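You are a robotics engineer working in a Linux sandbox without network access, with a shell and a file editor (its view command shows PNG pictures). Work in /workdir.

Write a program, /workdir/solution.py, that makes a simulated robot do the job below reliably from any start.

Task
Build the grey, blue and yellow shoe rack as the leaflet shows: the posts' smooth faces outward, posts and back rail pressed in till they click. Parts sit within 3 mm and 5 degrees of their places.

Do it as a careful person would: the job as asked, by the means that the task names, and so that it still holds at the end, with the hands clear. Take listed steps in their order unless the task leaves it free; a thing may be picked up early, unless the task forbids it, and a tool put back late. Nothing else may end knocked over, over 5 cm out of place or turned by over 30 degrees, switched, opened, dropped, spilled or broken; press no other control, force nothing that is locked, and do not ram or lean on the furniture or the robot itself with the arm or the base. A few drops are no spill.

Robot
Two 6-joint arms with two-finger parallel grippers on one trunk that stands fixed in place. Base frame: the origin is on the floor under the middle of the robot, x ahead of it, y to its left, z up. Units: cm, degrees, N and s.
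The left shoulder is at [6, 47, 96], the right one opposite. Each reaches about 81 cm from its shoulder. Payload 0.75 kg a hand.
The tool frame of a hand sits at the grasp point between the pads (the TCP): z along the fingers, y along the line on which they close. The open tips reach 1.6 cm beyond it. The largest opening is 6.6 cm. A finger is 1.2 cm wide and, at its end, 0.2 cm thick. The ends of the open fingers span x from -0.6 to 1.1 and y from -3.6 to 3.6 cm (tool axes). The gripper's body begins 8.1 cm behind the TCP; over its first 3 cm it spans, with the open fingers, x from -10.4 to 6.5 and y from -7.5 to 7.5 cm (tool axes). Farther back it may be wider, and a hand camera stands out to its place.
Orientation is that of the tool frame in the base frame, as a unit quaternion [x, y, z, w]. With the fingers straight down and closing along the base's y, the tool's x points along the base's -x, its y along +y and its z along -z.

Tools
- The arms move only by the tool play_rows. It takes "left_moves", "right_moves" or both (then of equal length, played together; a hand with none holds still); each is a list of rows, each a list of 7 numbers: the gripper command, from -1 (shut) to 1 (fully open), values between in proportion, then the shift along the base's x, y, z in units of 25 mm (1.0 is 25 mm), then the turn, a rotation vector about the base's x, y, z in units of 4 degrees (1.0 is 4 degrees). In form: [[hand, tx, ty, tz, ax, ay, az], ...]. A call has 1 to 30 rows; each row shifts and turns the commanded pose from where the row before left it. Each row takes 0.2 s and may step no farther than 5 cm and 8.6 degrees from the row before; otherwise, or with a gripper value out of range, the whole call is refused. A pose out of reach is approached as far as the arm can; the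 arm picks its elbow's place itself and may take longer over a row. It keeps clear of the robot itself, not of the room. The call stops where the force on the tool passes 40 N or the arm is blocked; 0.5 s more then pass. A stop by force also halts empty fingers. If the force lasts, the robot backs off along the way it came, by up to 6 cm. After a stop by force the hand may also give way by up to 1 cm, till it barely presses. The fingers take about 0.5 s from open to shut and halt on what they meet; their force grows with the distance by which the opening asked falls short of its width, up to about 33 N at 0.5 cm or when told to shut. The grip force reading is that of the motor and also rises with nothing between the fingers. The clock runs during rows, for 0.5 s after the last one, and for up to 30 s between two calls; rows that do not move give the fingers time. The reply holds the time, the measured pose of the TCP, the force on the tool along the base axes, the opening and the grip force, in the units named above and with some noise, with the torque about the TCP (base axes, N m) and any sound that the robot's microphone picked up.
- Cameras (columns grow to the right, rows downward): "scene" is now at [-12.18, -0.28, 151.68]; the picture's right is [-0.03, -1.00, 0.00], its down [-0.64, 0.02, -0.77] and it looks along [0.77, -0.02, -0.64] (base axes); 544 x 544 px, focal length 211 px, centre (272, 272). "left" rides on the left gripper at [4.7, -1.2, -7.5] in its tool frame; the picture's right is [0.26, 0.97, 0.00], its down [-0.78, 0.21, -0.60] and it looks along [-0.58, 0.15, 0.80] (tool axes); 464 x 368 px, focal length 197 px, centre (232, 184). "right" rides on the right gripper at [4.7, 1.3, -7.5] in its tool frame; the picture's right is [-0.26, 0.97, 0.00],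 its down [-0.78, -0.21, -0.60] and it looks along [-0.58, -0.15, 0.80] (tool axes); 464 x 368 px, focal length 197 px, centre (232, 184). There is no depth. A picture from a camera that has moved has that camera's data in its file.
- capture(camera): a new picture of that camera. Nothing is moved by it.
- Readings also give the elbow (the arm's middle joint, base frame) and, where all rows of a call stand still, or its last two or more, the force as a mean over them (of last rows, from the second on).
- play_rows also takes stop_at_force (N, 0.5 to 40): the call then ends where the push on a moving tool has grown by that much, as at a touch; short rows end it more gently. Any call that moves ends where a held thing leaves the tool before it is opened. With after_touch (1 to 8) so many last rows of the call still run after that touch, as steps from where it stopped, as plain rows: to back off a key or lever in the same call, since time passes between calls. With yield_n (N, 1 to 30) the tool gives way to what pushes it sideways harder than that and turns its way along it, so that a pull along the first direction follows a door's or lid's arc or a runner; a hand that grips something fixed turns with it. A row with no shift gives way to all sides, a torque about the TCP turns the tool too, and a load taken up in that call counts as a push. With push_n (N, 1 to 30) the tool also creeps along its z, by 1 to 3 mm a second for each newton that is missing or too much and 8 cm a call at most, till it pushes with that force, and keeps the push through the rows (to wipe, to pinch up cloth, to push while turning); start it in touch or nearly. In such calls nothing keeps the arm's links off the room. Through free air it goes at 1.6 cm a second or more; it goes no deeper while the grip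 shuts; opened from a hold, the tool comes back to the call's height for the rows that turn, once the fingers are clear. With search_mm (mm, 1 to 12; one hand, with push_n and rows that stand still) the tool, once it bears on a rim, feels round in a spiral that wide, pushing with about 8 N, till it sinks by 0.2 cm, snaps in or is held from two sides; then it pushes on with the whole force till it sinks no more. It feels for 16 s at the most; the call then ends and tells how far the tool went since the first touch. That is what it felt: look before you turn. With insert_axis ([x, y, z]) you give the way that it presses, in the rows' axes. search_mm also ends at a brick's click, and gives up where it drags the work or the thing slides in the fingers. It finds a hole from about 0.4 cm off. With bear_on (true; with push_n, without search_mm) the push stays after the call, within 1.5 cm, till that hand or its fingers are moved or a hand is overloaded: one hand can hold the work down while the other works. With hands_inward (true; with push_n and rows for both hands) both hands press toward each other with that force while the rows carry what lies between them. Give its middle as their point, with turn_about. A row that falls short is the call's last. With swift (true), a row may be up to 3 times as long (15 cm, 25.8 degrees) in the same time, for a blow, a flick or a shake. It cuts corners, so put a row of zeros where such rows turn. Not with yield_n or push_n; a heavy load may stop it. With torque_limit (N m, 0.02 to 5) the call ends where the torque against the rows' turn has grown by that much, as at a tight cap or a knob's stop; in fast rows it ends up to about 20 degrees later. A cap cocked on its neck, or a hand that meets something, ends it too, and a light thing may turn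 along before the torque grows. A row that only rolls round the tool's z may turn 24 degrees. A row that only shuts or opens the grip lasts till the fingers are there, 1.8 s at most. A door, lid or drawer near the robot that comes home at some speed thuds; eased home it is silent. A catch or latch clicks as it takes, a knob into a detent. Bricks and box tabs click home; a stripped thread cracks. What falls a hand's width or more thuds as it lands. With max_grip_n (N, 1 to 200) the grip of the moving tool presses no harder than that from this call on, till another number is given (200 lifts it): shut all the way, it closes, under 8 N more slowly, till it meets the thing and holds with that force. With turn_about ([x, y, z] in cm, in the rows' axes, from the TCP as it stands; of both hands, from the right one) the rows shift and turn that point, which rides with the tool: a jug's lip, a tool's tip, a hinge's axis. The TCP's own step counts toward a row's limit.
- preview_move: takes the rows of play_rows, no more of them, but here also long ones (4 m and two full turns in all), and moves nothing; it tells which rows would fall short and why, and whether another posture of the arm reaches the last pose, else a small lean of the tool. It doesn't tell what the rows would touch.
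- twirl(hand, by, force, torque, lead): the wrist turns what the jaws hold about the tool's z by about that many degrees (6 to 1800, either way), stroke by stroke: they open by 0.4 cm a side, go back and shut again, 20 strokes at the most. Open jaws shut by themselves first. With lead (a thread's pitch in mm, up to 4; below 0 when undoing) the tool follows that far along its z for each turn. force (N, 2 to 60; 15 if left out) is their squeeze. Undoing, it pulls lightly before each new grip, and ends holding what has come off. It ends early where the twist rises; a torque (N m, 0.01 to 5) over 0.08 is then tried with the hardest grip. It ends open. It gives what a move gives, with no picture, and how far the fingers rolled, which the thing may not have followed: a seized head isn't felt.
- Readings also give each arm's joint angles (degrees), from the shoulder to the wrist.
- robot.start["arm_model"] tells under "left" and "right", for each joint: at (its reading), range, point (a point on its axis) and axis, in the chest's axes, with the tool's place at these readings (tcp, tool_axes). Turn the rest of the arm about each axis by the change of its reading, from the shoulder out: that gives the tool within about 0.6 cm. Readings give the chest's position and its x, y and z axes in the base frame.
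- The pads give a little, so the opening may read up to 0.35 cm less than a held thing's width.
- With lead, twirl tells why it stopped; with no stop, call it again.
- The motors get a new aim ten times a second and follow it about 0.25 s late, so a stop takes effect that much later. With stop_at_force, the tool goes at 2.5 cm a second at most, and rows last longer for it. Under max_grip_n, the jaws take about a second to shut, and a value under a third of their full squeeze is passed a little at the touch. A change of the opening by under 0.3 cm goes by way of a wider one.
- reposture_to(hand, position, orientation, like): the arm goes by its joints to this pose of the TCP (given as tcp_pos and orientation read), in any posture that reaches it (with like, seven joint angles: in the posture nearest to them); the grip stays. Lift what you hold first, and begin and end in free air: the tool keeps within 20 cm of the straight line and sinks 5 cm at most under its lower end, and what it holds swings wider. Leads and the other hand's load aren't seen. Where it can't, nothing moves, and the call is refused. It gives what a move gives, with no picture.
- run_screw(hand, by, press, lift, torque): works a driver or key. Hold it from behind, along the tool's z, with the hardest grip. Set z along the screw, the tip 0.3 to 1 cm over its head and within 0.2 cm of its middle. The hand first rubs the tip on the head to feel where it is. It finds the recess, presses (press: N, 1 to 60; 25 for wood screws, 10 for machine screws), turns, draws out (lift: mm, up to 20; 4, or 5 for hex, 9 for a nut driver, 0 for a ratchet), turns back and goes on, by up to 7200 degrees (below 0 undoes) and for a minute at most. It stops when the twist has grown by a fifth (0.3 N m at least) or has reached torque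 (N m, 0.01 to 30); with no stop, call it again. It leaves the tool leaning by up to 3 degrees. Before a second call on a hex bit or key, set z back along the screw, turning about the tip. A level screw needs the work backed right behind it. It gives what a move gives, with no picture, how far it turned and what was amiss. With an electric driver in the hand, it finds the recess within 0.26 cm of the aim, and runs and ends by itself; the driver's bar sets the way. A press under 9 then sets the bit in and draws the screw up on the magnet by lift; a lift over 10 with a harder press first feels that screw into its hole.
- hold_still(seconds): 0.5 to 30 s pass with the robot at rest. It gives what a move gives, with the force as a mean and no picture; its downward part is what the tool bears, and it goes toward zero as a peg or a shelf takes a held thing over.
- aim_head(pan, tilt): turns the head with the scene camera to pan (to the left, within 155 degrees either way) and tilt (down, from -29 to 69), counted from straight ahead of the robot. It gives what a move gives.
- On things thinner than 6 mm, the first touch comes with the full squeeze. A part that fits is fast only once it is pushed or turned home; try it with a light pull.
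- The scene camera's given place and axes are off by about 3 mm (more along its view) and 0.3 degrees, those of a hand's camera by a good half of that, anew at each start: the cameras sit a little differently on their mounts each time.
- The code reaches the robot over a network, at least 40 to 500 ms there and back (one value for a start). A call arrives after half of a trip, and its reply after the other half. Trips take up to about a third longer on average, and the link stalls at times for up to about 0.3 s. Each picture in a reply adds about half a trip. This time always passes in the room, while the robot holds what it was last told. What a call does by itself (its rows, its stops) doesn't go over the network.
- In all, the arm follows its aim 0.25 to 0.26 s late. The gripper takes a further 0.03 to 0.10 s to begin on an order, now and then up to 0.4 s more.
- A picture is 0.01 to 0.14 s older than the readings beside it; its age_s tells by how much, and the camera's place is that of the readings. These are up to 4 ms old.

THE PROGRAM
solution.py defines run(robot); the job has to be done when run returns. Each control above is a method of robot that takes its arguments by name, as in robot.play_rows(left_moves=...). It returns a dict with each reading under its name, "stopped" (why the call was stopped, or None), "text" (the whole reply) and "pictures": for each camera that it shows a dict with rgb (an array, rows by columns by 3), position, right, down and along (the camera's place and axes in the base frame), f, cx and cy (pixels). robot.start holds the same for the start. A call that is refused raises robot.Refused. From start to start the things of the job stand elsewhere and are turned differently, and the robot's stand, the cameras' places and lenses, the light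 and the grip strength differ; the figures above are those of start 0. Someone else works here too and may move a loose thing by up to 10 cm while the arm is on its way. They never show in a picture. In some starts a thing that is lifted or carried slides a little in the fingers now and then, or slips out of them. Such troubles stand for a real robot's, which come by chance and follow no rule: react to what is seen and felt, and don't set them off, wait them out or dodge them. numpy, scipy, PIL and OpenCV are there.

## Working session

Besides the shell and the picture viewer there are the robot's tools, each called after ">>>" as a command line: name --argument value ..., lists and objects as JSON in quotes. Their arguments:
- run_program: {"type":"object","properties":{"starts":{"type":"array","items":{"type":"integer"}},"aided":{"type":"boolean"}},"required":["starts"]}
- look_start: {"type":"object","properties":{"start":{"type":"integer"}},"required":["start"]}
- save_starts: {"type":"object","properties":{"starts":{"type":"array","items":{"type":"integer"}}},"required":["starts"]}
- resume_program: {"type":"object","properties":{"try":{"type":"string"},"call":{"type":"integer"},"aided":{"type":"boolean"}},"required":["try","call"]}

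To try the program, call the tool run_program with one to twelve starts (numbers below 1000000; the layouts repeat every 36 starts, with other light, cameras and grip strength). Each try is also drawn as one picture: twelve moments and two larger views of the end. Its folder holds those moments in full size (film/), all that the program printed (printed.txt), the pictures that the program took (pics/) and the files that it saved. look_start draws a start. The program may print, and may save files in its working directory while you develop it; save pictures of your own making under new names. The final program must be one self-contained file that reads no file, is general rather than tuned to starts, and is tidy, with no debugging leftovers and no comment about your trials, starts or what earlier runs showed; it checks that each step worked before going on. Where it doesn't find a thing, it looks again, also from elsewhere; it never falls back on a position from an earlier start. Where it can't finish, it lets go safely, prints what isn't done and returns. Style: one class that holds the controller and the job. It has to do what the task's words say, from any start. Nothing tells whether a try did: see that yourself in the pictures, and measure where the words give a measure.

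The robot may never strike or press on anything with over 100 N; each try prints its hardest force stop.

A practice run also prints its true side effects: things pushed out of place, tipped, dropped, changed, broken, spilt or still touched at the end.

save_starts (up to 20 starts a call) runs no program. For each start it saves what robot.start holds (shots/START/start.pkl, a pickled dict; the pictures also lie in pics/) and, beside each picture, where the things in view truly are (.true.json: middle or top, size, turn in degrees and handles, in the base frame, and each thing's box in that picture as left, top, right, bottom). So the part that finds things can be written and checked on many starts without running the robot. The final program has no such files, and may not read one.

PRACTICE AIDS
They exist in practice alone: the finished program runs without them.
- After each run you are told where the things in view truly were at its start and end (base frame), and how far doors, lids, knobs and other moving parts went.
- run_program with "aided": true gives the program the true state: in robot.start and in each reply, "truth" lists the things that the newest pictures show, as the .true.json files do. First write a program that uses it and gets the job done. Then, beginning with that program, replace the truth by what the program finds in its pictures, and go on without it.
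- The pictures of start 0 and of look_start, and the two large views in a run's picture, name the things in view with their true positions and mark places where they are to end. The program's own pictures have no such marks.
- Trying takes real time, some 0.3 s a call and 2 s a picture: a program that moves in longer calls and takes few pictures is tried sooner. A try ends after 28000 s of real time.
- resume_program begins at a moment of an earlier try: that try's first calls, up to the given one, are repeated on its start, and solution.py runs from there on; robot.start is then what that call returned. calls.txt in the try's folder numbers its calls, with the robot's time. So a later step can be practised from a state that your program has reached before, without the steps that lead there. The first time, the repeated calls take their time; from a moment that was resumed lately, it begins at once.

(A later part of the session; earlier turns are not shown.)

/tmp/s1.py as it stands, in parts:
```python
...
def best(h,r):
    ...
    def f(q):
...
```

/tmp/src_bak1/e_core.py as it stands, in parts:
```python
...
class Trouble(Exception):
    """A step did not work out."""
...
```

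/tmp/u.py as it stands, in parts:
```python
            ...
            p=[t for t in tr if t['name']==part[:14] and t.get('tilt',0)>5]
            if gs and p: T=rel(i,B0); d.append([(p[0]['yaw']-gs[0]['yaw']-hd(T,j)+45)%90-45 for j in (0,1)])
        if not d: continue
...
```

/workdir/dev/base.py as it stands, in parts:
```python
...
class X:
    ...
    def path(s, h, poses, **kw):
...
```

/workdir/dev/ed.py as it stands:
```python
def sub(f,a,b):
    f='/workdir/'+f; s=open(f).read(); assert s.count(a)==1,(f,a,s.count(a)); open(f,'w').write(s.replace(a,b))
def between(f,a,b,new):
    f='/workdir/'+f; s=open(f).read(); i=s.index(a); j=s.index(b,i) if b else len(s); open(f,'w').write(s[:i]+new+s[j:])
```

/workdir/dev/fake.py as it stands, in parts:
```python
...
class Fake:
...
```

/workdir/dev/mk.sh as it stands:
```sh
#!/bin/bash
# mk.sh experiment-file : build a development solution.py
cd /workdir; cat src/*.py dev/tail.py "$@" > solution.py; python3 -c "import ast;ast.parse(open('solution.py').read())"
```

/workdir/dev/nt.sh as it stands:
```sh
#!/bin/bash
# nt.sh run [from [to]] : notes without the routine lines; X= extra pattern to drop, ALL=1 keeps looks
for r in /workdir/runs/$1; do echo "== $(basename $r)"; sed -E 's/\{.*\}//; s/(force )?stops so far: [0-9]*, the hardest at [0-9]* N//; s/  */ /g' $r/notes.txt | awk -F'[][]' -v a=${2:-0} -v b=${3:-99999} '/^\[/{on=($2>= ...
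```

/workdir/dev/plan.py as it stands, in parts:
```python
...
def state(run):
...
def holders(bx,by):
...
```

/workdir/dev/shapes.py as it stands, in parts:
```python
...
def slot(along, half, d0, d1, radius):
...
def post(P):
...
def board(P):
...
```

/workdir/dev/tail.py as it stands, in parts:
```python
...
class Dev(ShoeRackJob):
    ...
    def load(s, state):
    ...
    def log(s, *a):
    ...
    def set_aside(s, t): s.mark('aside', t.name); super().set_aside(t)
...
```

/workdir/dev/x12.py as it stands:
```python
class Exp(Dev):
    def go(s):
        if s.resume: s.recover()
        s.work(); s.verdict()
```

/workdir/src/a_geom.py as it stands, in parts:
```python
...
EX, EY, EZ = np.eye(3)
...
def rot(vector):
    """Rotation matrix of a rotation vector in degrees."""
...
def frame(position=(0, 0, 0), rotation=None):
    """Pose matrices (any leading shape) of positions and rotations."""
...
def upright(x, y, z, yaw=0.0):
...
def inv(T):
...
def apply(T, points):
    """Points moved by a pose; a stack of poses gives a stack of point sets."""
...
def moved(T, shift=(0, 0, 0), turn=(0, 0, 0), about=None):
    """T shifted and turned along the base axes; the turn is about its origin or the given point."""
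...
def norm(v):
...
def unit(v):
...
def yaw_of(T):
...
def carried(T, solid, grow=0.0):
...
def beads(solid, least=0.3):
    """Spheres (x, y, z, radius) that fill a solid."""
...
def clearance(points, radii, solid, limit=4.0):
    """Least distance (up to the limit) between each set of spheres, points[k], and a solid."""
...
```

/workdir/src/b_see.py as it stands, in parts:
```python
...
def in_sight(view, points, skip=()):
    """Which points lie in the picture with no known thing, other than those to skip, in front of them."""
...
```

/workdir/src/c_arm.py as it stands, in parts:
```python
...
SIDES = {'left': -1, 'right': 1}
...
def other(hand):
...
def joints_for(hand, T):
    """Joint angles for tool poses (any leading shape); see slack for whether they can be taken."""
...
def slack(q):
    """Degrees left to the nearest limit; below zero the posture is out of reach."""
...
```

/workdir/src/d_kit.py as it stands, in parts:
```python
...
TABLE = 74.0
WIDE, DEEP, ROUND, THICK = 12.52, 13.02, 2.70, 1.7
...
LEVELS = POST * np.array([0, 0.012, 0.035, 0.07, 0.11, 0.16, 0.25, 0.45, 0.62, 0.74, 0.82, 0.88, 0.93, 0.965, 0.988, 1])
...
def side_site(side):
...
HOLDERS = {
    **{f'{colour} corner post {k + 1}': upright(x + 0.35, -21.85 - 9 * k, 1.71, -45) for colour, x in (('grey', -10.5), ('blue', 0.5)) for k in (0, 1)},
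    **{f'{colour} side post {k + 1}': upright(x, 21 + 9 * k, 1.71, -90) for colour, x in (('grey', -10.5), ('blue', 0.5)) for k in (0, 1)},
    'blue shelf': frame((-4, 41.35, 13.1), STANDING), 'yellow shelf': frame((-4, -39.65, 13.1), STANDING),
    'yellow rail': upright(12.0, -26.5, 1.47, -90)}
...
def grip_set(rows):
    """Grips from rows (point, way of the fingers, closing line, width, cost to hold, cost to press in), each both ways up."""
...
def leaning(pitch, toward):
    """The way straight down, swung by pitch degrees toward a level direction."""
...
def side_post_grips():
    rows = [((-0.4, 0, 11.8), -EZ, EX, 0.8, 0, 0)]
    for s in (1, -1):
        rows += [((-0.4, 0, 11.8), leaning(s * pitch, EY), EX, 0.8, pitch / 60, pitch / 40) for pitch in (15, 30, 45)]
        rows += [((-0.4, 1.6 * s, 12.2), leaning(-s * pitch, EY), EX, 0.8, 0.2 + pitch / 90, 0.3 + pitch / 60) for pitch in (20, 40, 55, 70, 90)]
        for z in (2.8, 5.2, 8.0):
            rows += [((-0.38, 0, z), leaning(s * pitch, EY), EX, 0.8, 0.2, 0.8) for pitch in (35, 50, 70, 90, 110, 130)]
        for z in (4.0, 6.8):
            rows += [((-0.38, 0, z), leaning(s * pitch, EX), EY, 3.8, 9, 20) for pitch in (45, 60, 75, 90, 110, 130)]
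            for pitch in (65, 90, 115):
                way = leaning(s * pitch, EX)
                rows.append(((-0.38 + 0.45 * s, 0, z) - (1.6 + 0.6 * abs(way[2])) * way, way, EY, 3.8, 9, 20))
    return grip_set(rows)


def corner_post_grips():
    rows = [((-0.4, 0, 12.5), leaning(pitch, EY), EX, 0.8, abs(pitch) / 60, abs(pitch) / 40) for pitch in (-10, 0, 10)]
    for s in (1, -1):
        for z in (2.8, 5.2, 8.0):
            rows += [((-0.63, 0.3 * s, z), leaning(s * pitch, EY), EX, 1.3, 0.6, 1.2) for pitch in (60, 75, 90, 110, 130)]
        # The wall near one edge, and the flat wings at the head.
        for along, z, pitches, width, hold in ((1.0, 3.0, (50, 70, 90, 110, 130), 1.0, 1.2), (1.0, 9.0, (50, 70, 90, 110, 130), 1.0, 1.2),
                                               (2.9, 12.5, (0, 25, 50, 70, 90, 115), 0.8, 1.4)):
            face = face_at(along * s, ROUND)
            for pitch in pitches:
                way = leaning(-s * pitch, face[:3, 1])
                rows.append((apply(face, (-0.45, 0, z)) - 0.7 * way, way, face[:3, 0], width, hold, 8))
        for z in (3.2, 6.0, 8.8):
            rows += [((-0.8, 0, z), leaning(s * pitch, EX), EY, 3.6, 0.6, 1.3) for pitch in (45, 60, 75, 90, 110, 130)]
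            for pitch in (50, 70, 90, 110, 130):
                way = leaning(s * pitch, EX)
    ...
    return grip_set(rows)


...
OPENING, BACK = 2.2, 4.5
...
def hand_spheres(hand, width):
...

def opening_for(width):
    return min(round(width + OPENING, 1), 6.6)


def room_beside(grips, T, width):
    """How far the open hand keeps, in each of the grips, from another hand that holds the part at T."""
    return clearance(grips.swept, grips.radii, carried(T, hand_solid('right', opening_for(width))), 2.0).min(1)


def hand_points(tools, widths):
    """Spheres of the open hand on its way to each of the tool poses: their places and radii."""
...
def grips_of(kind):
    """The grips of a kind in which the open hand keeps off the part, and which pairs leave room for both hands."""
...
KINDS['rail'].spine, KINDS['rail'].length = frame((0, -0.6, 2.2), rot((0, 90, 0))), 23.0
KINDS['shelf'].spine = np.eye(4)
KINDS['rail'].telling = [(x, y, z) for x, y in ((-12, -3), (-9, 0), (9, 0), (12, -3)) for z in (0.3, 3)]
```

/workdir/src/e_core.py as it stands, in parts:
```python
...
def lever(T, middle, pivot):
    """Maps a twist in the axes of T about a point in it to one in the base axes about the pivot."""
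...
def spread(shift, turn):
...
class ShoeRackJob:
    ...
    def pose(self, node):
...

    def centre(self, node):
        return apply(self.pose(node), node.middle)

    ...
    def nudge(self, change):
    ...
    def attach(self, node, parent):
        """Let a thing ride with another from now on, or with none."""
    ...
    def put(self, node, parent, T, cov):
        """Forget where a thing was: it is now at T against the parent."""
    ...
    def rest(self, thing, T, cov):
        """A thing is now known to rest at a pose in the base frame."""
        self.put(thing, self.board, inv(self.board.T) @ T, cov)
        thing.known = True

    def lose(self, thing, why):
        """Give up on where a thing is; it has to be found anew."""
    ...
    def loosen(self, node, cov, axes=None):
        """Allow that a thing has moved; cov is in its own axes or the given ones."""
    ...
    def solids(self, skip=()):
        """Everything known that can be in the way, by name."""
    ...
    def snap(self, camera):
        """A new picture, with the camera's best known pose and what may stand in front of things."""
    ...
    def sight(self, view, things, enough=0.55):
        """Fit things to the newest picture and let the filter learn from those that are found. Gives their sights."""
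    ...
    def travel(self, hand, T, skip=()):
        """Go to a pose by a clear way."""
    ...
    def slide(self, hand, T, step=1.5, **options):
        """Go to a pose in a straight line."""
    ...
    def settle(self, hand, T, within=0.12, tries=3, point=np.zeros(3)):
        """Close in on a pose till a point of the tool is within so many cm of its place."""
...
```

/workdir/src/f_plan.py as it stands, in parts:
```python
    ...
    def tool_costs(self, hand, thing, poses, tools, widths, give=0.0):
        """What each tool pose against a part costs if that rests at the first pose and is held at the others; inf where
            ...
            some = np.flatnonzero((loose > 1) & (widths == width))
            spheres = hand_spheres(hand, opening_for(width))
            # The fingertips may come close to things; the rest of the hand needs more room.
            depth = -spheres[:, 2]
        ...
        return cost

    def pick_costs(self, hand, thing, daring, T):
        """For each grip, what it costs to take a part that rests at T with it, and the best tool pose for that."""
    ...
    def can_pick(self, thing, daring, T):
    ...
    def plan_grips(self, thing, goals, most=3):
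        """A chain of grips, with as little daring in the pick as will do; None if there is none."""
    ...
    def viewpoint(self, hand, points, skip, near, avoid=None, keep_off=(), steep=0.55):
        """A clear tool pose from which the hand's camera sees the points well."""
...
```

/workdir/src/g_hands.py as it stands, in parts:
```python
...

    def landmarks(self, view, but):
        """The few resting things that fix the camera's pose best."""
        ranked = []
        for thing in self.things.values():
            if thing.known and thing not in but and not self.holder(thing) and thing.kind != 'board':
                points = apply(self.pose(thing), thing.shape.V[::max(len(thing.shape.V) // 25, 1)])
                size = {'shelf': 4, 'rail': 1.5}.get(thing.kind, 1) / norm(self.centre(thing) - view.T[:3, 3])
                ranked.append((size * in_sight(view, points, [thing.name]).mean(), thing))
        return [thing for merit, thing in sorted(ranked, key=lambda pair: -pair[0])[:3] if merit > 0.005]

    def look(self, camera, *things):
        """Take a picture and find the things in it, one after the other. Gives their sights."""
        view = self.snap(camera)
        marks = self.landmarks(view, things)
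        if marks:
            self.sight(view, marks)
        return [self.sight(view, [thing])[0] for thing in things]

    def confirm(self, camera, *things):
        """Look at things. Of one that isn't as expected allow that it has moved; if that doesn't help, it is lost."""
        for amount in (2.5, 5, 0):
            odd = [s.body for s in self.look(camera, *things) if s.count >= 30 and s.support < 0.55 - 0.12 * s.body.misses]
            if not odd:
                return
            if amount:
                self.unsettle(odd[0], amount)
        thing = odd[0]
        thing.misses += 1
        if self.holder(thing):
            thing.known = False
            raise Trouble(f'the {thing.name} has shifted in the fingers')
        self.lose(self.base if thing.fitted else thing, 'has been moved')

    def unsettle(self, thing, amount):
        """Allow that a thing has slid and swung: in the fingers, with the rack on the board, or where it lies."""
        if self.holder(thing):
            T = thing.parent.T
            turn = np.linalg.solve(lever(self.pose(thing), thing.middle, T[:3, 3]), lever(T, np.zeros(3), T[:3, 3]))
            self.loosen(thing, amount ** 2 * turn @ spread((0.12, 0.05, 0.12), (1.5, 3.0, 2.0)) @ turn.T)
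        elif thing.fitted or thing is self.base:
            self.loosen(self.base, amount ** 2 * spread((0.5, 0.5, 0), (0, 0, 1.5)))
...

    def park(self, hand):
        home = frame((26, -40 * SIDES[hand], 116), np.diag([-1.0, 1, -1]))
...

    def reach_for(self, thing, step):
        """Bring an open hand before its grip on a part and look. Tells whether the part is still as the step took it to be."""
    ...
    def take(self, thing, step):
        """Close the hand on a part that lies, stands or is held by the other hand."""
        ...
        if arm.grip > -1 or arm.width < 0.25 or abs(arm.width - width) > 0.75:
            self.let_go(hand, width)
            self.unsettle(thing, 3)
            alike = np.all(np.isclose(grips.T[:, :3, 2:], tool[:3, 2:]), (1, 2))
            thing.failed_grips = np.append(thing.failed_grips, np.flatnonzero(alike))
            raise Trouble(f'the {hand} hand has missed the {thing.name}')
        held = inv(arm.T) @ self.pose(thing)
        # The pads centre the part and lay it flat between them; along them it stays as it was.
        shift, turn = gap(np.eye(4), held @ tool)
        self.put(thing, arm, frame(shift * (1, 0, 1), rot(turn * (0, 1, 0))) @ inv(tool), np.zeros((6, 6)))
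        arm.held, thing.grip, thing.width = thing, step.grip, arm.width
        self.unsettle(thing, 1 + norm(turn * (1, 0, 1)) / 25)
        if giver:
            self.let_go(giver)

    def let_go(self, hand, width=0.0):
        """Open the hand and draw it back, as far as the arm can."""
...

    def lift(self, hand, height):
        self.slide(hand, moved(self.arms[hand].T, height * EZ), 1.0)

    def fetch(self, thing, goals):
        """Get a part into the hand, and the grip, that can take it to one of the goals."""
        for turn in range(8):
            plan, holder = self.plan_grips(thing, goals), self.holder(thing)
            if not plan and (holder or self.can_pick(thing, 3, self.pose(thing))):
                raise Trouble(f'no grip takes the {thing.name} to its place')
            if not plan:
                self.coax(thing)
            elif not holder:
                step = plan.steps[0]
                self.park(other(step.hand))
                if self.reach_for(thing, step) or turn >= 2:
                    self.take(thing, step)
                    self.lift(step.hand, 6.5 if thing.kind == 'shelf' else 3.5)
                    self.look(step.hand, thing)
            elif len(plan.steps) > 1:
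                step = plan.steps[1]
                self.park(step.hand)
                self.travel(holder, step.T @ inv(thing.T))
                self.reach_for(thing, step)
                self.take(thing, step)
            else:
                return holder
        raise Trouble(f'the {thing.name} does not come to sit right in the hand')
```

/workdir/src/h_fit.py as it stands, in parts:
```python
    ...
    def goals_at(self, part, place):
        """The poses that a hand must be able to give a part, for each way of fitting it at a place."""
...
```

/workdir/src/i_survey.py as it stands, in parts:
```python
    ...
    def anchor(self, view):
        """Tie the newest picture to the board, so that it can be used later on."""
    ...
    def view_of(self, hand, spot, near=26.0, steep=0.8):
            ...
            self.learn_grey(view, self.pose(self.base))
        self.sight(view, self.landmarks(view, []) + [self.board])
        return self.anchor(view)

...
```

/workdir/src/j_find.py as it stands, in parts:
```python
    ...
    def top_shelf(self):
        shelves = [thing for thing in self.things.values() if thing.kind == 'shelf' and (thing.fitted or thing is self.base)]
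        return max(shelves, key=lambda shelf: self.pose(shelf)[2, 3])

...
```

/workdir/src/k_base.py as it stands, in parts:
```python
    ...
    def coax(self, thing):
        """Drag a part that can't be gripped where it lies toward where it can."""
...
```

```bash
cd /workdir && sed -i "s/            if gs and p: T=rel/            if gs and p and C[i-1][0]=='play_rows': T=rel/" /tmp/u.py && python3 /tmp/u.py 030
```

```text
1 22 mean [ 1.   -1.26  0.38 -0.57  0.46 -1.07 -0.34] sd [0.   1.26 1.26 0.67 0.23 1.2  0.72]
  corr with final [np.float64(0.8), np.float64(0.81), np.float64(-0.29), np.float64(0.78)] err vs inhand 0.9674740144562282
-1 20 mean [-1.    0.23 -1.26  0.08 -0.36  0.04 -0.1 ] sd [0.   1.48 1.66 1.08 0.29 1.39 0.56]
  corr with final [np.float64(0.88), np.float64(0.7), np.float64(-0.29), np.float64(0.85)] err vs inhand 0.8852118167846813
[[-1.   -2.56 -4.27 -2.03 -0.68 -3.23 -1.49]
 [ 1.   -3.15 -1.55 -2.    0.61 -2.69 -0.38]
 [ 1.   -3.46 -1.78 -1.69  0.51 -3.25  0.58]
 [-1.   -1.   -2.64 -1.5  -0.1  -0.36  0.01]
 [ 1.   -2.02 -0.33 -1.37  0.31 -1.37 -0.97]
 [-1.    2.07  0.42  1.   -0.01  2.24  0.35]
 [-1.    2.02  0.37  1.   -0.88  1.44  0.39]
 [-1.    2.49  0.8   2.   -0.52  2.02  0.54]
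 [-1.    3.71  2.    2.08 -0.71  2.49 -0.08]]
```

```bash
cd /workdir && for s in 1 2 7 5 9; do grep -B3 "grey shelf has been moved" runs/030_start$s/notes.txt | grep -v "^--" | sed -E 's/ d\[[^]]*\]//g' | grep look | awk 'NR%3==0' | head -3 | sed "s/^/$s /" | cut -c1-150; done; python3 dev/dv.py 030_start1 161,030_start2:60,030_start2:625,030_start2:665 2
```

```text
1 [161] look right grey shelf n144 s0.37 grey side post 1 n67 s0.81
2 [623] look right blue shelf n69 s0.49 yellow shelf n271 s0.87
2 [663] look right blue shelf n50 s0.11 yellow shelf n351 s0.87
2 [695] look left blue shelf n90 s0.29 yellow shelf n274 s0.88
7 [551] look right blue shelf n41 s0.23 yellow shelf n309 s0.78
```

View /tmp/m.png

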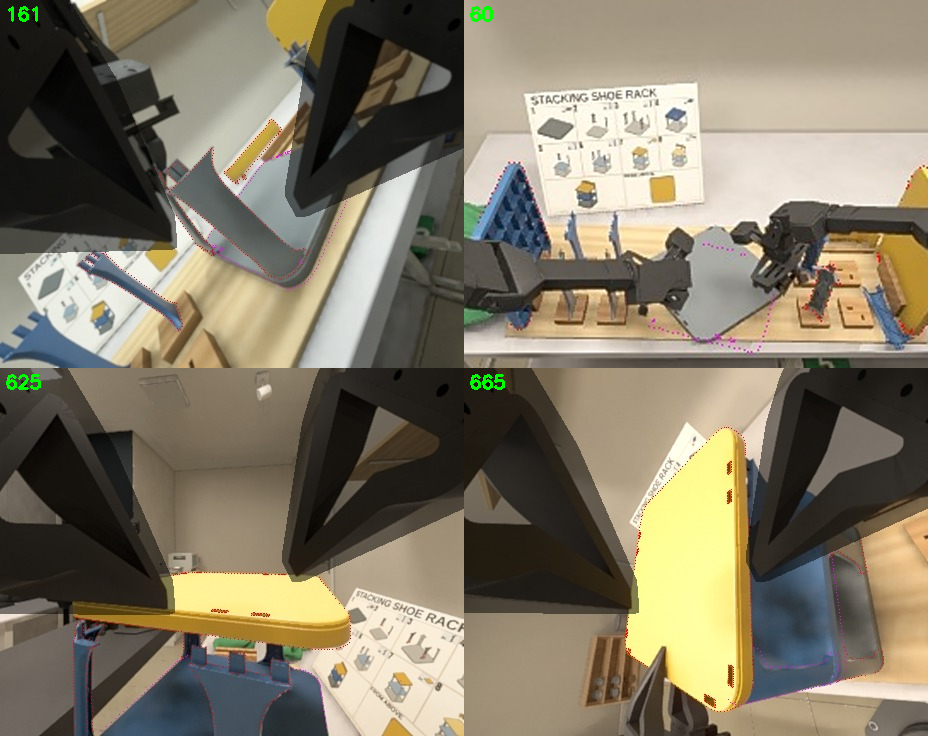

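```bash
cd /workdir && python3 dev/tr.py 030_start9 "rack parts board" 0.25 | cut -c1-150 | head -14; dev/nt.sh 030_start9 400 520 | head -40
```

```text
030_start9 1:[47.7, -5.5, 76.9] y-91 t0; 44:[48.5, -5.9, 76.9] y-91 t0; 163:[48.3, -6.8, 76.9] y-91 t0; 164:[48.1, -7.7, 76.9] y-91 t0; 165:[47.6, -10
== 030_start9
```

```bash
cd /workdir && ALL=1 W=150 dev/nt.sh 030_start9 36 47 | grep -v play; python3 dev/cl.py 030_start9 38 47;  ALL=1 W=150 dev/nt.sh 030_start9 155 170 | grep -v play; python3 dev/cl.py 030_start9 158 167; python3 dev/dv.py 030_start9 $(ls runs/030_start9/dbg | grep jpg | sed 's/.jpg//' | awk '($1>=38&&$1<=47)||($1>=158&&$1<=162)' | tail -4 | sed 's/^0//' | paste -sd,) 2
```

```text
== 030_start9
[36] lines 0.88 0.59 0.46
[36] found yellow rail [ 20.67 -21.13 0.85] 0.84/0.84/0.8 0.71/0.71/0.7 0.70/0.70/0.8
[36] ERR blue corner post 1 0.4 tilt 89/89 yaw 118/43
[36] ERR blue corner post 2 0.6 tilt 90/90 yaw -177/94
[36] ERR yellow rail 0.3 tilt 100/98 yaw -81/-80
[36] MARK base
[36] MARK aside blue corner post 1
[39] look right blue corner post 1 n254 s0.93 d[0.1, 0.1, 0.1, -0.2, 0.2, -0.1]
[39] take right blue corner post 1 [-0.8 0. 3.2] [-1. -0. -0.3] 3.6 at [ 46. -26. 77.] [-0.2 0.2 -1. ]
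[46] width 5.78
[46] TROUBLE the right hand has missed the blue corner post 1
[46] MARK recover
[47] MARK base
[47] MARK aside blue corner post 1
38 r 9 g0.8 d [ -8.1  -7.6 -14.1] t [19. 27. -0.]  -> [ 46.3 -25.7  82.2] F [ 9.  4. -3.] w 5.79  
39 capture right
40 r 3 g0.8 d [ 0.3  0.6 -1.5] t [-0.  0.  2.]  -> [ 46.7 -25.6  81.5] F [-7. -4.  2.] w 5.79  
41 r 5 g0.8 d [-1.4  0.6 -4.2] t [-0.  1.  0.] {'stop_at_': 15} -> [ 45.7 -25.   77.3] F [1. 0. 3.] w 5.79  
42 r 3 g0.8 d [0.4 0.2 0.4] t [-0. -0. -0.]  -> [ 45.6 -24.9  77.4] F [-7. -4.  1.] w 5.79  
43 r 3 g0.8 d [ 0.4 -0.3  0.3] t [ 1. -0. -0.]  -> [ 45.8 -24.7  77.5] F [-5. -2.  0.] w 5.79  
44 r 2 g-1.0 d [0. 0. 0.] t [0. 0. 0.]  -> [ 45.5 -24.   77.6] F [-4.  2.  2.] w 0.93  
45 r 2 g0.8 d [0. 0. 0.] t [0. 0. 0.]  -> [ 45.9 -24.7  77.6] F [-2. -0.  1.] w 5.78  
46 r 6 g0.8 d [ 1.1 -0.7  5.1] t [-0. -1. -0.]  -> [ 46.6 -25.5  81.6] F [ 0.  0. -4.] w 5.78  
47 r 16 g0.8 d [-20.9 -14.5  33.9] t [ -6. -15.  47.]  -> [ 26.8 -39.5 117.2] F [4. 3. 4.] w 5.78  
== 030_start9
[157] look right grey corner post 2 n272 s0.27 d[0.2, 0.0, -0.0, -0.5, 0.2, -0.0]
[158] look right grey corner post 2 n190 s0.67 d[0.0, -1.7, -0.2, -2.2, 8.4, 10.1]
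[161] look right grey corner post 2 n269 s0.26 d[0.5, 0.5, 0.0, -3.4, 1.7, 0.5]
[162] look right grey corner post 2 n210 s0.68 d[-0.0, -1.8, -0.1, -3.7, 4.5, 8.0]
[162] TRUTH grey corner post 2 known None off [1.7 3.5 0.6] tilt 13
[162] take right grey corner post 2 [-0.6 -0.3 8. ] [-0. -0.9 -0.5] 1.3 at [ 36. -41. 84.] [-0.2 -0.9 -0.3]
[169] width 3.52
[169] TROUBLE the right hand has missed the grey corner post 2
[169] MARK recover
158 capture right
159 r 2 g0.1 d [0. 0. 0.] t [0. 0. 0.]  -> [ 37.8 -33.4  86.5] F [ 6.  5. -4.] w 3.45  
160 r 6 g0.1 d [-0.1 -1.4 -1.5] t [-4. 10.  9.]  -> [ 37.9 -34.2  86.1] F [1. 5. 5.] w 3.45  
161 capture right
162 capture right
163 r 6 g0.1 d [-0.4 -2.2 -1.1] t [-4.  5.  7.]  -> [ 37.6 -35.6  85.3] F [ 3. 10. 10.] w 3.45  
164 r 3 g0.1 d [-0.1 -1.1 -0.3] t [ 0.  0. -2.]  -> [ 37.5 -36.6  85.1] F [ 4. 11.  9.] w 3.45  
165 r 5 g0.1 d [-0.5 -3.4 -0.5] t [ 1. -1.  1.] {'stop_at_': 15} -> [ 37.4 -39.6  84.9] F [ 7. 15. 11.] w 3.47  
166 r 3 g0.1 d [-0.9 -0.7 -1.6] t [-1.  3. -1.]  -> [ 36.4 -40.9  83.1] F [5. 8. 8.] w 3.47  
167 r 2 g-1.0 d [0. 0. 0.] t [0. 0. 0.]  -> [ 36.  -42.   82.5] F [1. 1. 2.] w 0.0  
```

View /tmp/m.png

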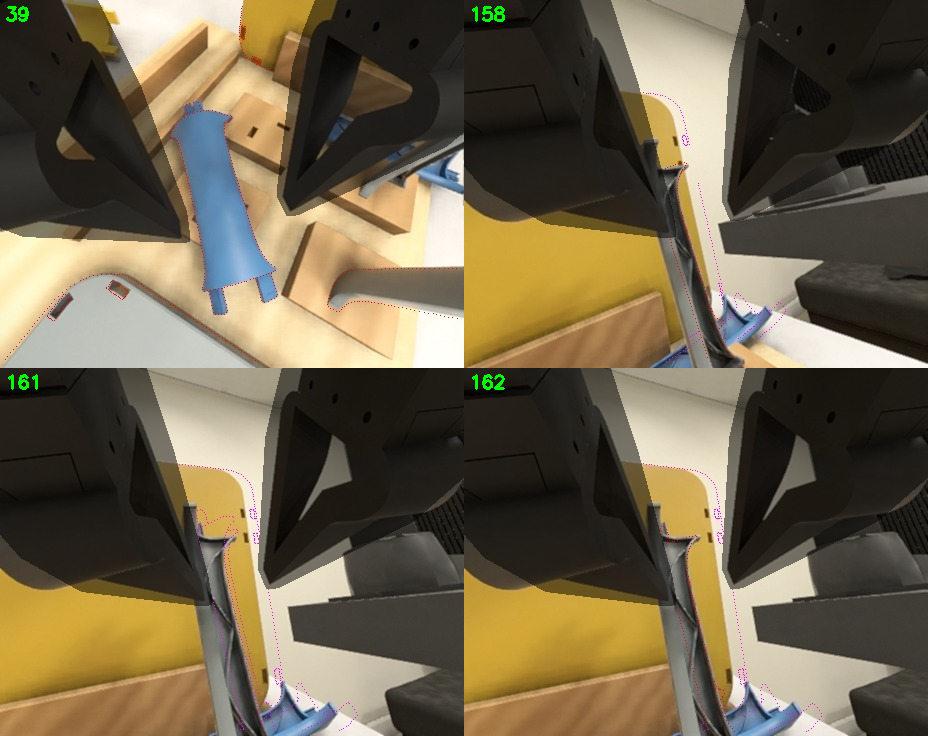

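```bash
cd /workdir && cat dev/plan.py | head -60; cat > /tmp/u.py <<'E'
j=state('030_start11',469) if state.__code__.co_argcount>1 else None
th=j.things['blue side post 1']; below=j.things['blue shelf']; print(j.pose(below)[:3,3],yaw_of(j.pose(below)),j.board.T[:3,3])
g=grips_of(th.kind); goals=j.goals_at(th,j.pose(below)@side_site(-1))
for h in SIDES:
    c,t=j.pick_costs(h,th,0,j.pose(th)); print(h,'picks',[(g.T[k][:3,3].round(1).tolist(),g.T[k][:3,2].round(1).tolist()) for k in np.flatnonzero(np.isfinite(c))][:6],np.isfinite(c).sum())
    for give in (0,.4):
      for goal in goals:
        c=j.tool_costs(h,th,goal,g.T,g.width,give); print(h,give,'places',[(g.T[k][:3,3].round(1).tolist(),g.T[k][:3,2].round(1).tolist()) for k in np.flatnonzero(np.isfinite(c))][:5])
E
python3 dev/plan.py "exec(open('/tmp/u.py').read())"
```

```text
exec(open('/workdir/dev/off.py').read().split("if __name__=='__main__':\n    t_")[0])
def show(j,th,plan):
    g=grips_of(th.kind); return '%.1f '%plan.cost+' > '.join('%s(%.0f,%.0f,%.0f|%s w%.0f)'%(h[0],*g.T[i][:3,3],' '.join('%.1f'%v for v in g.T[i][:3,2]),g.width[i]) for h,i in [(x.hand,x.grip) for x in plan.steps])
def state(run):
    j=Dev(Fake(0)); j.pics=False; j.load(pickle.load(open(f'/workdir/runs/{run}/views.pkl','rb'))['state']); j.log=lambda *a: 0; return j
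def holders(bx,by):
    j=state('026_start5'); j.board.T=upright(bx,by,74.9)
    for n,T in HOLDERS.items(): j.things[n].T=T
    return j
def goals_for(th,T): return [T,T@leant(KINDS[th.kind].entries[0],.5)] if th.kind!='shelf' else [T,frame(3*EZ)@T]
def sim(j,tag,verbose=False,dx=-4,dy=3,yaw=90):
    W=j.board.T; j.base.T=upright(dx,np.clip(-W[1,3],-dy,dy),1.7,yaw); S=j.pose(j.base); out=[]
    def do(names,sites):
        names=list(names); sites=list(sites)
        while names:
            best=None
            for nm in names:
                for i,T in enumerate(sites):
                    try: p=j.plan_grips(j.things[nm],goals_for(j.things[nm],T))
                    except Trouble: continue
                    if best is None or p.cost<best[0].cost: best=p,nm,i
            if best is None:
                nm,i=names[0],0; th=j.things[nm]; pick=min(j.pick_costs(h,th,3)[0].min() for h in SIDES); put=min(j.tool_costs(h,th,goals_for(th,sites[0]),grips_of(th.kind).T,grips_of(th.kind).width).min() for h in SIDES)
                out.append(' -%s%s'%('p' if pick>99 else '-','g' if put>99 else '-')); verbose and print(' ',nm,'none')
            else: p,nm,i=best; out.append('%4.1f'%p.cost); verbose and print(' ',nm,(inv(W)@sites[i])[:2,3].round(),show(j,j.things[nm],p))
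            j.things[nm].T=inv(W)@sites.pop(i); names.remove(nm)
    for c,nx in (('grey','blue'),('blue','yellow')):
        do([f'{c} corner post {i}' for i in (1,2)],[S@corner_site(s) for s in (1,-1)])
        do([f'{c} side post {i}' for i in (1,2)],[S@side_site(s) for s in (1,-1)])
        S=S@frame((0,0,14.83)); do([nx+' shelf'],[S]); out.append('|')
    do(['yellow rail'],[S@frame((0,DEEP,0))])
    print(tag,W[:2,3].round(0),' '.join(out),flush=True)
if __name__=='__main__':
    t_=time.time(); exec(sys.argv[1]); print('%.1f s'%(time.time()-t_))Traceback (most recent call last):
  File "/workdir/dev/plan.py", line 34, in <module>
    t_=time.time(); exec(sys.argv[1]); print('%.1f s'%(time.time()-t_))
                    ~~~~^^^^^^^^^^^^^
  File "<string>", line 1, in <module>
  File "<string>", line 2, in <module>
AttributeError: 'NoneType' object has no attribute 'things'
```

```bash
cd /workdir && dev/mk.sh dev/x12.py && python3 - <<'E'
exec(open('/workdir/dev/ed.py').read())
sub('dev/plan.py',"""def state(run):
    j=Dev(Fake(0)); j.pics=False; j.load(pickle.load(open(f'/workdir/runs/{run}/views.pkl','rb'))['state']); j.log=lambda *a: 0; return j""",
"""def state(run,n=None):
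    j=Dev(Fake(0)); j.pics=False; j.log=lambda *a: 0
    if n is None: j.load(pickle.load(open(f'/workdir/runs/{run}/views.pkl','rb'))['state'])
    else: S=pickle.load(open(f'/workdir/runs/{run}/log.pkl','rb'))['states']; j.load(S[n] if n in S else S[-n-1][2])
    return j""")
E
python3 dev/plan.py "exec(open('/tmp/u.py').read())"
```

```text
[49.18  8.23 91.34] 98.11398602310227 [50.98 10.41 74.9 ]
left picks [([-0.4, 0.0, 11.8], [-0.0, -0.0, -1.0]), ([-0.4, 0.0, 11.8], [-0.0, -0.0, -1.0]), ([-0.4, 0.0, 11.8], [0.0, 0.3, -1.0]), ([-0.4, 0.0, 11.8], [0.0, 0.3, -1.0]), ([-0.4, 0.0, 11.8], [0.0, 0.5, -0.9]), ([-0.4, 0.0, 11.8], [0.0, 0.5, -0.9])] 41
left 0 places []
left 0 places []
left 0.4 places []
left 0.4 places []
right picks [] 0
right 0 places []
right 0 places []
right 0.4 places []
right 0.4 places []
1.1 s
```

```bash
cd /workdir && cat > /tmp/u.py <<'E'
import glob
B=sorted({tuple(state(r.split('/')[-1]).board.T[:2,3].round()) for r in glob.glob('/workdir/runs/026_start*') if os.path.exists(r+'/views.pkl')}); print([(int(a),int(b)) for a,b in B])
def worst(bx,by,dx,dy,yaw):
    j=holders(bx,by); j.unseen=TABLE; W=j.board.T; j.base.T=upright(dx,dy,1.7,yaw); S=j.pose(j.base); out=[]
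    for c,nx in (('grey','blue'),('blue','yellow')):
        for kind,site in (('corner post',corner_site),('side post',side_site)):
            for i,s in ((1,1),(2,-1)):
                th=j.things[f'{c} {kind} {i}']; g=grips_of(kind); T=S@site(s)
                out.append(min((g.press+j.tool_costs(h,th,goal,g.T,g.width)).min() for h in SIDES for goal in j.goals_at(th,T))); th.T=inv(W)@T
        S=S@frame((0,0,14.83)); j.things[nx+' shelf'].T=inv(W)@S
    k=np.argmax(out); return '%4.1f%s'%(min(out[k],99),'ccssCCSS'[k]+'+-'[k%2])
for bx,by in ((51,10),(56,-12)):
    print(bx,by)
    for dy in (1.5,3,4.5):
        print(' dy',dy,*[worst(bx,by,-4,-np.sign(by)*dy,yaw) for yaw in (74,82,90,98,106)],flush=True)
E
timeout 560 python3 dev/plan.py "exec(open('/tmp/u.py').read())"
```

```text
[(45, 3), (46, -2), (48, -12), (48, -1), (50, -7), (51, 10), (53, -6), (53, -4), (53, -2)]
51 10
 dy 1.5 20.0S- 20.0S- 20.0S- 20.7S- 99.0S-
 dy 3 20.0S- 20.0S-  2.2S-  1.8S-  2.1S-
 dy 4.5 20.0S-  2.1S- 99.0s- 99.0s- 99.0s-
56 -12
 dy 1.5 20.8s+ 99.0S+ 99.0s+ 99.0s+ 20.0S+
 dy 3 21.0S+ 99.0s+ 99.0s+ 99.0s+ 99.0s+
 dy 4.5 99.0S+ 99.0S+ 20.5S+ 99.0s+ 99.0s+
10.8 s
```

```bash
cd /workdir && cat > /tmp/u.py <<'E'
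j=state('030_start11',469)
th=j.things['blue side post 1']; below=j.things['blue shelf']; goals=j.goals_at(th,j.pose(below)@side_site(-1))
rows=[((-0.4,-y,z),leaning(p,EY),EX,0.8,0,0) for y in (0,.8,1.6,2.4,3.0) for z in (4,6,8,9.5,11,12.2,12.8) for p in range(30,100,5) if y<=np.interp(z,LEVELS,[3.29, 3.29, 2.64, 2.18, 1.91, 1.63, 1.55, 1.51, 1.56, 1.71, 1.99, 2.35, 2.78, 3.22, 3.78, 3.78])-.5]
g=grip_set(rows); print(len(g.width))
for goal in goals:
    c=j.tool_costs('right',th,goal,g.T,g.width); sl=slack(joints_for('right',np.array(goal)@g.T[:,None])).min(1)
    ok=np.flatnonzero(np.isfinite(c)); print(len(ok),[(g.T[k][1:3,3].round(1).tolist(),round(np.degrees(np.arccos(-g.T[k][2,2]))),round(c[k],1),round(sl[k])) for k in ok[np.argsort(c[ok])][:12]])
    for k in range(0,len(sl),2):
        if abs(g.T[k][1,3]+1.6)<.01 and g.T[k][2,3]==12.2: print(round(np.degrees(np.arccos(-g.T[k][2,2]))),sl[k:k+2].round(),end='; ')
    print()
print(j.robot.start['arm_model']['right'] if 'arm_model' in j.robot.start else '')
E
timeout 560 python3 dev/plan.py "exec(open('/tmp/u.py').read())" | sed 's/np.float64//g' | cut -c1-900
```

```text
476
0 []
30 [-31. -31.]; 35 [-31. -31.]; 40 [-31. -31.]; 45 [-31. -31.]; 50 [-31. -31.]; 55 [-31. -31.]; 60 [-31. -31.]; 65 [-21. -21.]; 70 [-5. -5.]; 75 [3. 3.]; 80 [10. 10.]; 85 [15. 15.]; 90 [19. 19.]; 95 [22. 22.]; 
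9 [([0.0, 12.8], 55, (1.1), 6), ([-0.8, 12.8], 55, (1.1), 10), ([-0.8, 12.8], 50, (1.2), 2), ([-2.4, 12.8], 50, (1.2), 9), ([-1.6, 12.8], 50, (1.2), 6), ([0.0, 12.2], 55, (1.2), 8), ([-1.6, 12.2], 50, (1.3), 7), ([-0.8, 12.2], 50, (1.3), 4), ([0.0, 11.0], 50, (1.6), 3)]
30 [-31. -31.]; 35 [-31. -31.]; 40 [-14. -14.]; 45 [-1. -1.]; 50 [7. 7.]; 55 [13. 13.]; 60 [19. 19.]; 65 [23. 23.]; 70 [27. 27.]; 75 [30. 30.]; 80 [31. 31.]; 85 [30. 30.]; 90 [29. 29.]; 95 [27. 27.]; 
{'at': [60.97, 19.43, 0.0, 65.37, 0.09, 96.41, 60.58], 'range': [[-175.0, 175.0], [-104.0, 70.0], [0.0, 0.0], [2.0, 178.0], [-175.0, 175.0], [-105.0, 126.0], [-175.0, 175.0]], 'point': [[6.0, -47.0, -4.81], [6.0, -47.0, 0.0], [6.0, -47.0, 0.0], [13.57, -33.36, 26.31], [23.23, -15.95, 28.12], [28.07, -7.24, 29.03], [27.95, -7.43, 18.55]], 'axis': [[0.0, 0.0, 1.0], [-0.8744, 0.4853, 0.0], [0.0, 0.0, 0.0], [-0.8744, 0.4853, 0.0], [0.4833, 0.8708, 0.0906], [-0.8744, 0.4852, 0.0016], [-0.0117, -0.0177, -0.9998]], 'slides': [False, False, False, False, False, False, False], 'tcp': [27.84, -7.59, 9.06], 'tool_axes': [[-0.9999, -0.0061, 0.011], [-0.0063, 0.9998, -0.0176], [-0.0109, -0.0177, -0.9998]]}
0.4 s
```

```bash
cd /workdir && cp -r src /tmp/src_030 && python3 - <<'E'
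exec(open('/workdir/dev/ed.py').read())
# --- kit
sub('src/d_kit.py',"""        for z in (2.8, 5.2, 8.0):
            rows += [((-0.38, 0, z), leaning(s * pitch, EY), EX, 0.8, 0.2, 0.8)""","""        rows += [((-0.4, y * s, 12.8), leaning(-s * pitch, EY), EX, 0.8, 1.0, 1.6) for y, pitch in ((0.8, 56), (2.4, 44), (2.4, 50))]
        for z in (2.8, 5.2, 8.0):
            rows += [((-0.38, 0, z), leaning(s * pitch, EY), EX, 0.8, 0.2, 0.8)""")
sub('src/d_kit.py',"way, face[:3, 0], width, hold, 8))","way, face[:3, 0], width, hold, 13))")
sub('src/d_kit.py',"""def opening_for(width):
    return min(round(width + OPENING, 1), 6.6)
""","""def opening_for(width):
    return min(round(width + OPENING, 1), 6.6)


@cache
def closing_spheres(hand, width):
    \"\"\"The open hand, and its fingertips as they close on that width.\"\"\"
    shut = hand_spheres(hand, max(width, 0.0))
    return np.vstack([hand_spheres(hand, opening_for(width)), shut[shut[:, 2] > 0.4]])
""")
sub('src/d_kit.py',"KINDS['shelf'].spine = np.eye(4)","KINDS['shelf'].spine = frame((0, 0, -THICK / 2), rot((0, 90, 0)))")
sub('src/f_plan.py',"""            spheres = hand_spheres(hand, opening_for(width))
            # The fingertips""","""            spheres = closing_spheres(hand, width)
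            # The fingertips""")
# --- core
sub('src/e_core.py',"""        \"\"\"A thing is now known to rest at a pose in the base frame.\"\"\"
        self.put(thing, self.board, inv(self.board.T) @ T, cov)
        thing.known = True
""","""        \"\"\"A thing is now known to rest at a pose in the base frame, on the board or beside it.\"\"\"
        self.put(thing, self.board, inv(self.board.T) @ T, cov)
        thing.known = True
        if np.any(np.abs(apply(thing.T, thing.middle)[:2]) > (18, 45)):
            self.attach(thing, None)
""")
sub('src/e_core.py',"""    def centre(self, node):""","""    def rack(self):
        \"\"\"The grey shelf and all that has been built on it.\"\"\"
        return [thing for thing in self.things.values() if thing.fitted or thing is self.base]

    def loose_parts(self):
        return [thing for thing in self.things.values() if thing.name in HOLDERS and thing.known and not thing.fitted]

    def centre(self, node):""")
sub('src/j_find.py',"""        shelves = [thing for thing in self.things.values() if thing.kind == 'shelf' and (thing.fitted or thing is self.base)]
        return max(shelves, key=lambda shelf: self.pose(shelf)[2, 3])""","""        return max((thing for thing in self.rack() if thing.kind == 'shelf'), key=lambda shelf: self.pose(shelf)[2, 3])""")
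# --- looking
between('src/g_hands.py',"    def landmarks(self, view, but):","    def park(self, hand):",'''    def landmarks(self, view, but):
        """The few resting things that show best."""
        ranked = []
        for thing in self.things.values():
            if thing.known and thing not in but and not self.holder(thing) and thing.kind != 'board':
                points = apply(self.pose(thing), thing.shape.V[::max(len(thing.shape.V) // 25, 1)])
                size = {'shelf': 4, 'rail': 1.5}.get(thing.kind, 1) / norm(self.centre(thing) - view.T[:3, 3])
                ranked.append((size * in_sight(view, points, [thing.name]).mean(), thing))
        return [thing for merit, thing in sorted(ranked, key=lambda pair: -pair[0])[:3] if merit > 0.005]

    def take_bearings(self, view, marks):
        """Fix the camera's pose by landmarks. If none is where it was, they may have slid, or the board with them."""
        sights = self.sight(view, marks) if marks else []
        if sum(s.count for s in sights) > 60 and all(s.support < 0.5 or s.count < 30 for s in sights):
            self.log('bearings', *[s.body.name for s in sights])
            self.unsettle(self.board, 3)
            for mark in marks:
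                self.unsettle(mark, 0.7)
            self.sight(view, [*marks, self.board])

    def look(self, camera, *things):
        """Take a picture and find things in it, one after the other. Gives a list of sights for each: its own and,
        for a part of the rack, those of other parts that were fitted with it."""
        view, rack = self.snap(camera), self.rack()
        apart = [*things, *(rack if set(things) & set(rack) else [])]
        self.take_bearings(view, self.landmarks(view, apart))
        mates = self.landmarks(view, [*things, *self.loose_parts()])
        return [self.sight(view, [thing, *(mates if thing in rack else [])]) for thing in things]

    def confirm(self, camera, *things):
        """Look at things. Of one that isn't as expected allow that it has moved; if that doesn't help, it is lost."""
        for amount in (2.5, 5, 0):
            odd = [sights[0].body for sights in self.look(camera, *things) if sum(s.count for s in sights) >= 30
                   and sum(s.count * (s.support - 0.55 + 0.12 * sights[0].body.misses + 0.05 * (len(sights) > 1)) for s in sights) < 0]
            if not odd:
                return
            if amount:
                self.unsettle(odd[0], amount)
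        thing = odd[0]
        thing.misses += 1
        if self.holder(thing):
            thing.known = False
            raise Trouble(f'the {thing.name} has shifted in the fingers')
        self.lose(self.base if thing.fitted else thing, 'has been moved')

    def watch(self, hand, things, points, keep_off=()):
        """Look at things from a new side, with a hand that sees the points and keeps off some solids."""
        before = unit(points.mean(0) - self.pose(self.eyes[hand])[:3, 3])
        for avoid in (before, None, None):
            try:
                self.travel(hand, self.viewpoint(hand, points, [thing.name for thing in things], 17, avoid, keep_off))
                break
            except Trouble:
                if not all(thing.known for thing in things):
                    raise
        self.confirm(hand, *things)

    def unsettle(self, thing, amount):
        """Allow that a thing has slid and swung: in the fingers, with the rack on the board, or where it lies."""
        if self.holder(thing):
            T = thing.parent.T
            turn = np.linalg.solve(lever(self.pose(thing), thing.middle, T[:3, 3]), lever(T, np.zeros(3), T[:3, 3]))
            self.loosen(thing, amount ** 2 * turn @ spread((0.12, 0.05, 0.12), (1.5, 3.0, 2.0)) @ turn.T)
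            if thing.kind == 'side post' and thing.width < 1.3:
                self.flatten(thing)
        elif thing in self.rack():
            self.loosen(self.base, amount ** 2 * spread((0.5, 0.5, 0), (0, 0, 1.5)))
        elif thing is self.board:
            self.loosen(thing, amount ** 2 * spread((0.25, 0.25, 0), (0, 0, 0.3)))
        else:
            self.loosen(thing, amount ** 2 * spread((0.25, 0.25, 0.08), 2), np.eye(3))

    def flatten(self, post):
        """Tell the filter that a flat post has no twist between the pads; pictures show its twist poorly."""
        k = post.slot.stop - 1
        gain = self.cov[k] / (self.cov[k, k] + 0.25 ** 2)
        self.nudge(gain * np.degrees(np.arctan(post.T[1, 1] / post.T[1, 0])))
        self.cov -= np.outer(gain, self.cov[k])

''')
sub('src/g_hands.py',"""            self.let_go(hand, width)
            self.unsettle(thing, 3)
""","""            self.let_go(hand, width)
            self.unsettle(thing, 3)
            self.unsettle(self.board, 2)
""")
sub('src/g_hands.py',"""        held = inv(arm.T) @ self.pose(thing)
""","""        held = inv(arm.T) @ self.pose(thing)
        if not giver:
            self.unsettle(self.board, 0.3)
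            for neighbour in self.loose_parts():
                if neighbour is not thing and self.overlap(thing, neighbour, [0], 0.6):
                    self.unsettle(neighbour, 3)
""")
between('src/g_hands.py',"    def lift(self, hand, height):","            elif len(plan.steps) > 1:",'''    def lift(self, hand, height):
        T = moved(self.arms[hand].T, height * EZ)
        self.slide(hand, T, 1.0)
        self.settle(hand, T, 0.8, 2)

    def overlap(self, thing, neighbour, rises, margin=0.0):
        """How much of a thing would come within a margin of another, if it were raised by these heights."""
        spheres = beads(carried(self.pose(thing), thing.solid))
        points = spheres[:, None, :3] + np.outer(rises, EZ)
        return np.sum(clearance(points, spheres[:, 3:], carried(self.pose(neighbour), neighbour.solid)) < margin)

    def lying_on(self, thing):
        """The loose parts that would be lifted along with a resting one."""
        rises = (1, 2, 3)
        return [part for part in self.loose_parts() if part is not thing and not self.holder(part) and not self.holder(thing)
                and self.overlap(thing, part, rises, -0.1) > 2 * self.overlap(part, thing, rises, -0.1) + 2]

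    def fetch(self, thing, goals):
        """Get a part into the hand, and the grip, that can take it to one of the goals."""
        for part in self.lying_on(thing):
            self.set_aside(part)
        for turn in range(9):
            plan, holder = self.plan_grips(thing, goals), self.holder(thing)
            if not plan and (holder or self.can_pick(thing, 3, self.pose(thing))):
                raise Trouble(f'no grip takes the {thing.name} to its place')
            if not plan:
                self.coax(thing)
            elif not holder:
                step = plan.steps[0]
                self.park(other(step.hand))
                if self.reach_for(thing, step) or turn >= 3:
                    self.take(thing, step)
                    self.lift(step.hand, 6.5 if thing.kind == 'shelf' else 3.5)
                    self.look(step.hand, thing)
                else:
                    self.unsettle(thing, 2)
                    self.watch(step.hand, [thing], apply(self.pose(thing), thing.shape.V[::9]))
''')
sub('src/i_survey.py',"""        self.sight(view, self.landmarks(view, []) + [self.board])
        return self.anchor(view)""","""        self.sight(view, self.landmarks(view, []) + [self.board])
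        return self.anchor(view)""")
E
grep -n "def between" -A8 dev/ed.py; grep -n "spine" src/*.py | cut -c1-110
```

```text
3:def between(f,a,b,new):
4-    f='/workdir/'+f; s=open(f).read(); i=s.index(a); j=s.index(b,i) if b else len(s); open(f,'w').write(s[:i]+new+s[j:])
src/d_kit.py:243:    grips, axis, rng, picks = grips_of(kind), KINDS[kind].spine[:3, 2], np.random.default_rng
src/d_kit.py:275:    KINDS[name].spine, KINDS[name].length = frame((-0.6, 0, 6.6)), 14.0
src/d_kit.py:276:KINDS['rail'].spine, KINDS['rail'].length = frame((0, -0.6, 2.2), rot((0, 90, 0))), 23.0
src/d_kit.py:277:KINDS['shelf'].spine = frame((0, 0, -THICK / 2), rot((0, 90, 0)))
src/j_find.py:60:        return [spine for score, spine in lines if score > max(0.25, 0.7 * lines[0][0])]
src/j_find.py:68:    def turned_fits(self, views, thing, spines, flips=(0, 180)):
src/j_find.py:69:        """Fits of a long part that lies along the z axis of a spine: either end first, and r
src/j_find.py:70:        back, fits = inv(KINDS[thing.kind].spine), []
src/j_find.py:71:        views = self.clearest(views, thing, spines[0] @ back, 4)
src/j_find.py:73:        for spine in spines:
src/j_find.py:74:            poses = [spine @ frame(rotation=rot((flip, 0, 0)) @ rot((0, 0, roll))) @ back for
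src/j_find.py:75:            fits += [self.fit(views[:3], thing, T, along(spine, spread((1.0, 0.7, 1.0), (5, 6
src/j_find.py:107:            spines = self.unexplained(views, thing, shunned) if len(views) > 1 else []
src/j_find.py:108:            if not spines:
src/j_find.py:112:            spot = spines[0][:3, 3]
src/j_find.py:116:            spines = [spine for spine in self.unexplained(views, thing, shunned) if norm(spi
src/j_find.py:117:            if not spines:
src/j_find.py:120:            best, *rivals = self.turned_fits(views, thing, spines)
src/j_find.py:126:                shunned.append(boxes((-3, 3, -3, 3, -8, 8), spines[0]))
src/k_base.py:32:        count, spine, spheres = 1500, KINDS[thing.kind].spine[:3, :3], beads(thing.solid, 0.5
src/k_base.py:38:        resting, poses = (frame(spots, R @ spine.T) @ frame(-thing.middle) for R in (resting,
src/k_base.py:109:                for spot in apply(T @ KINDS[thing.kind].spine, np.outer((-5, -2.5, 0, 2.5, 5
src/k_base.py:199:            best = self.turned_fits(views, part, [T @ KINDS[part.kind].spine for T in [self.
```

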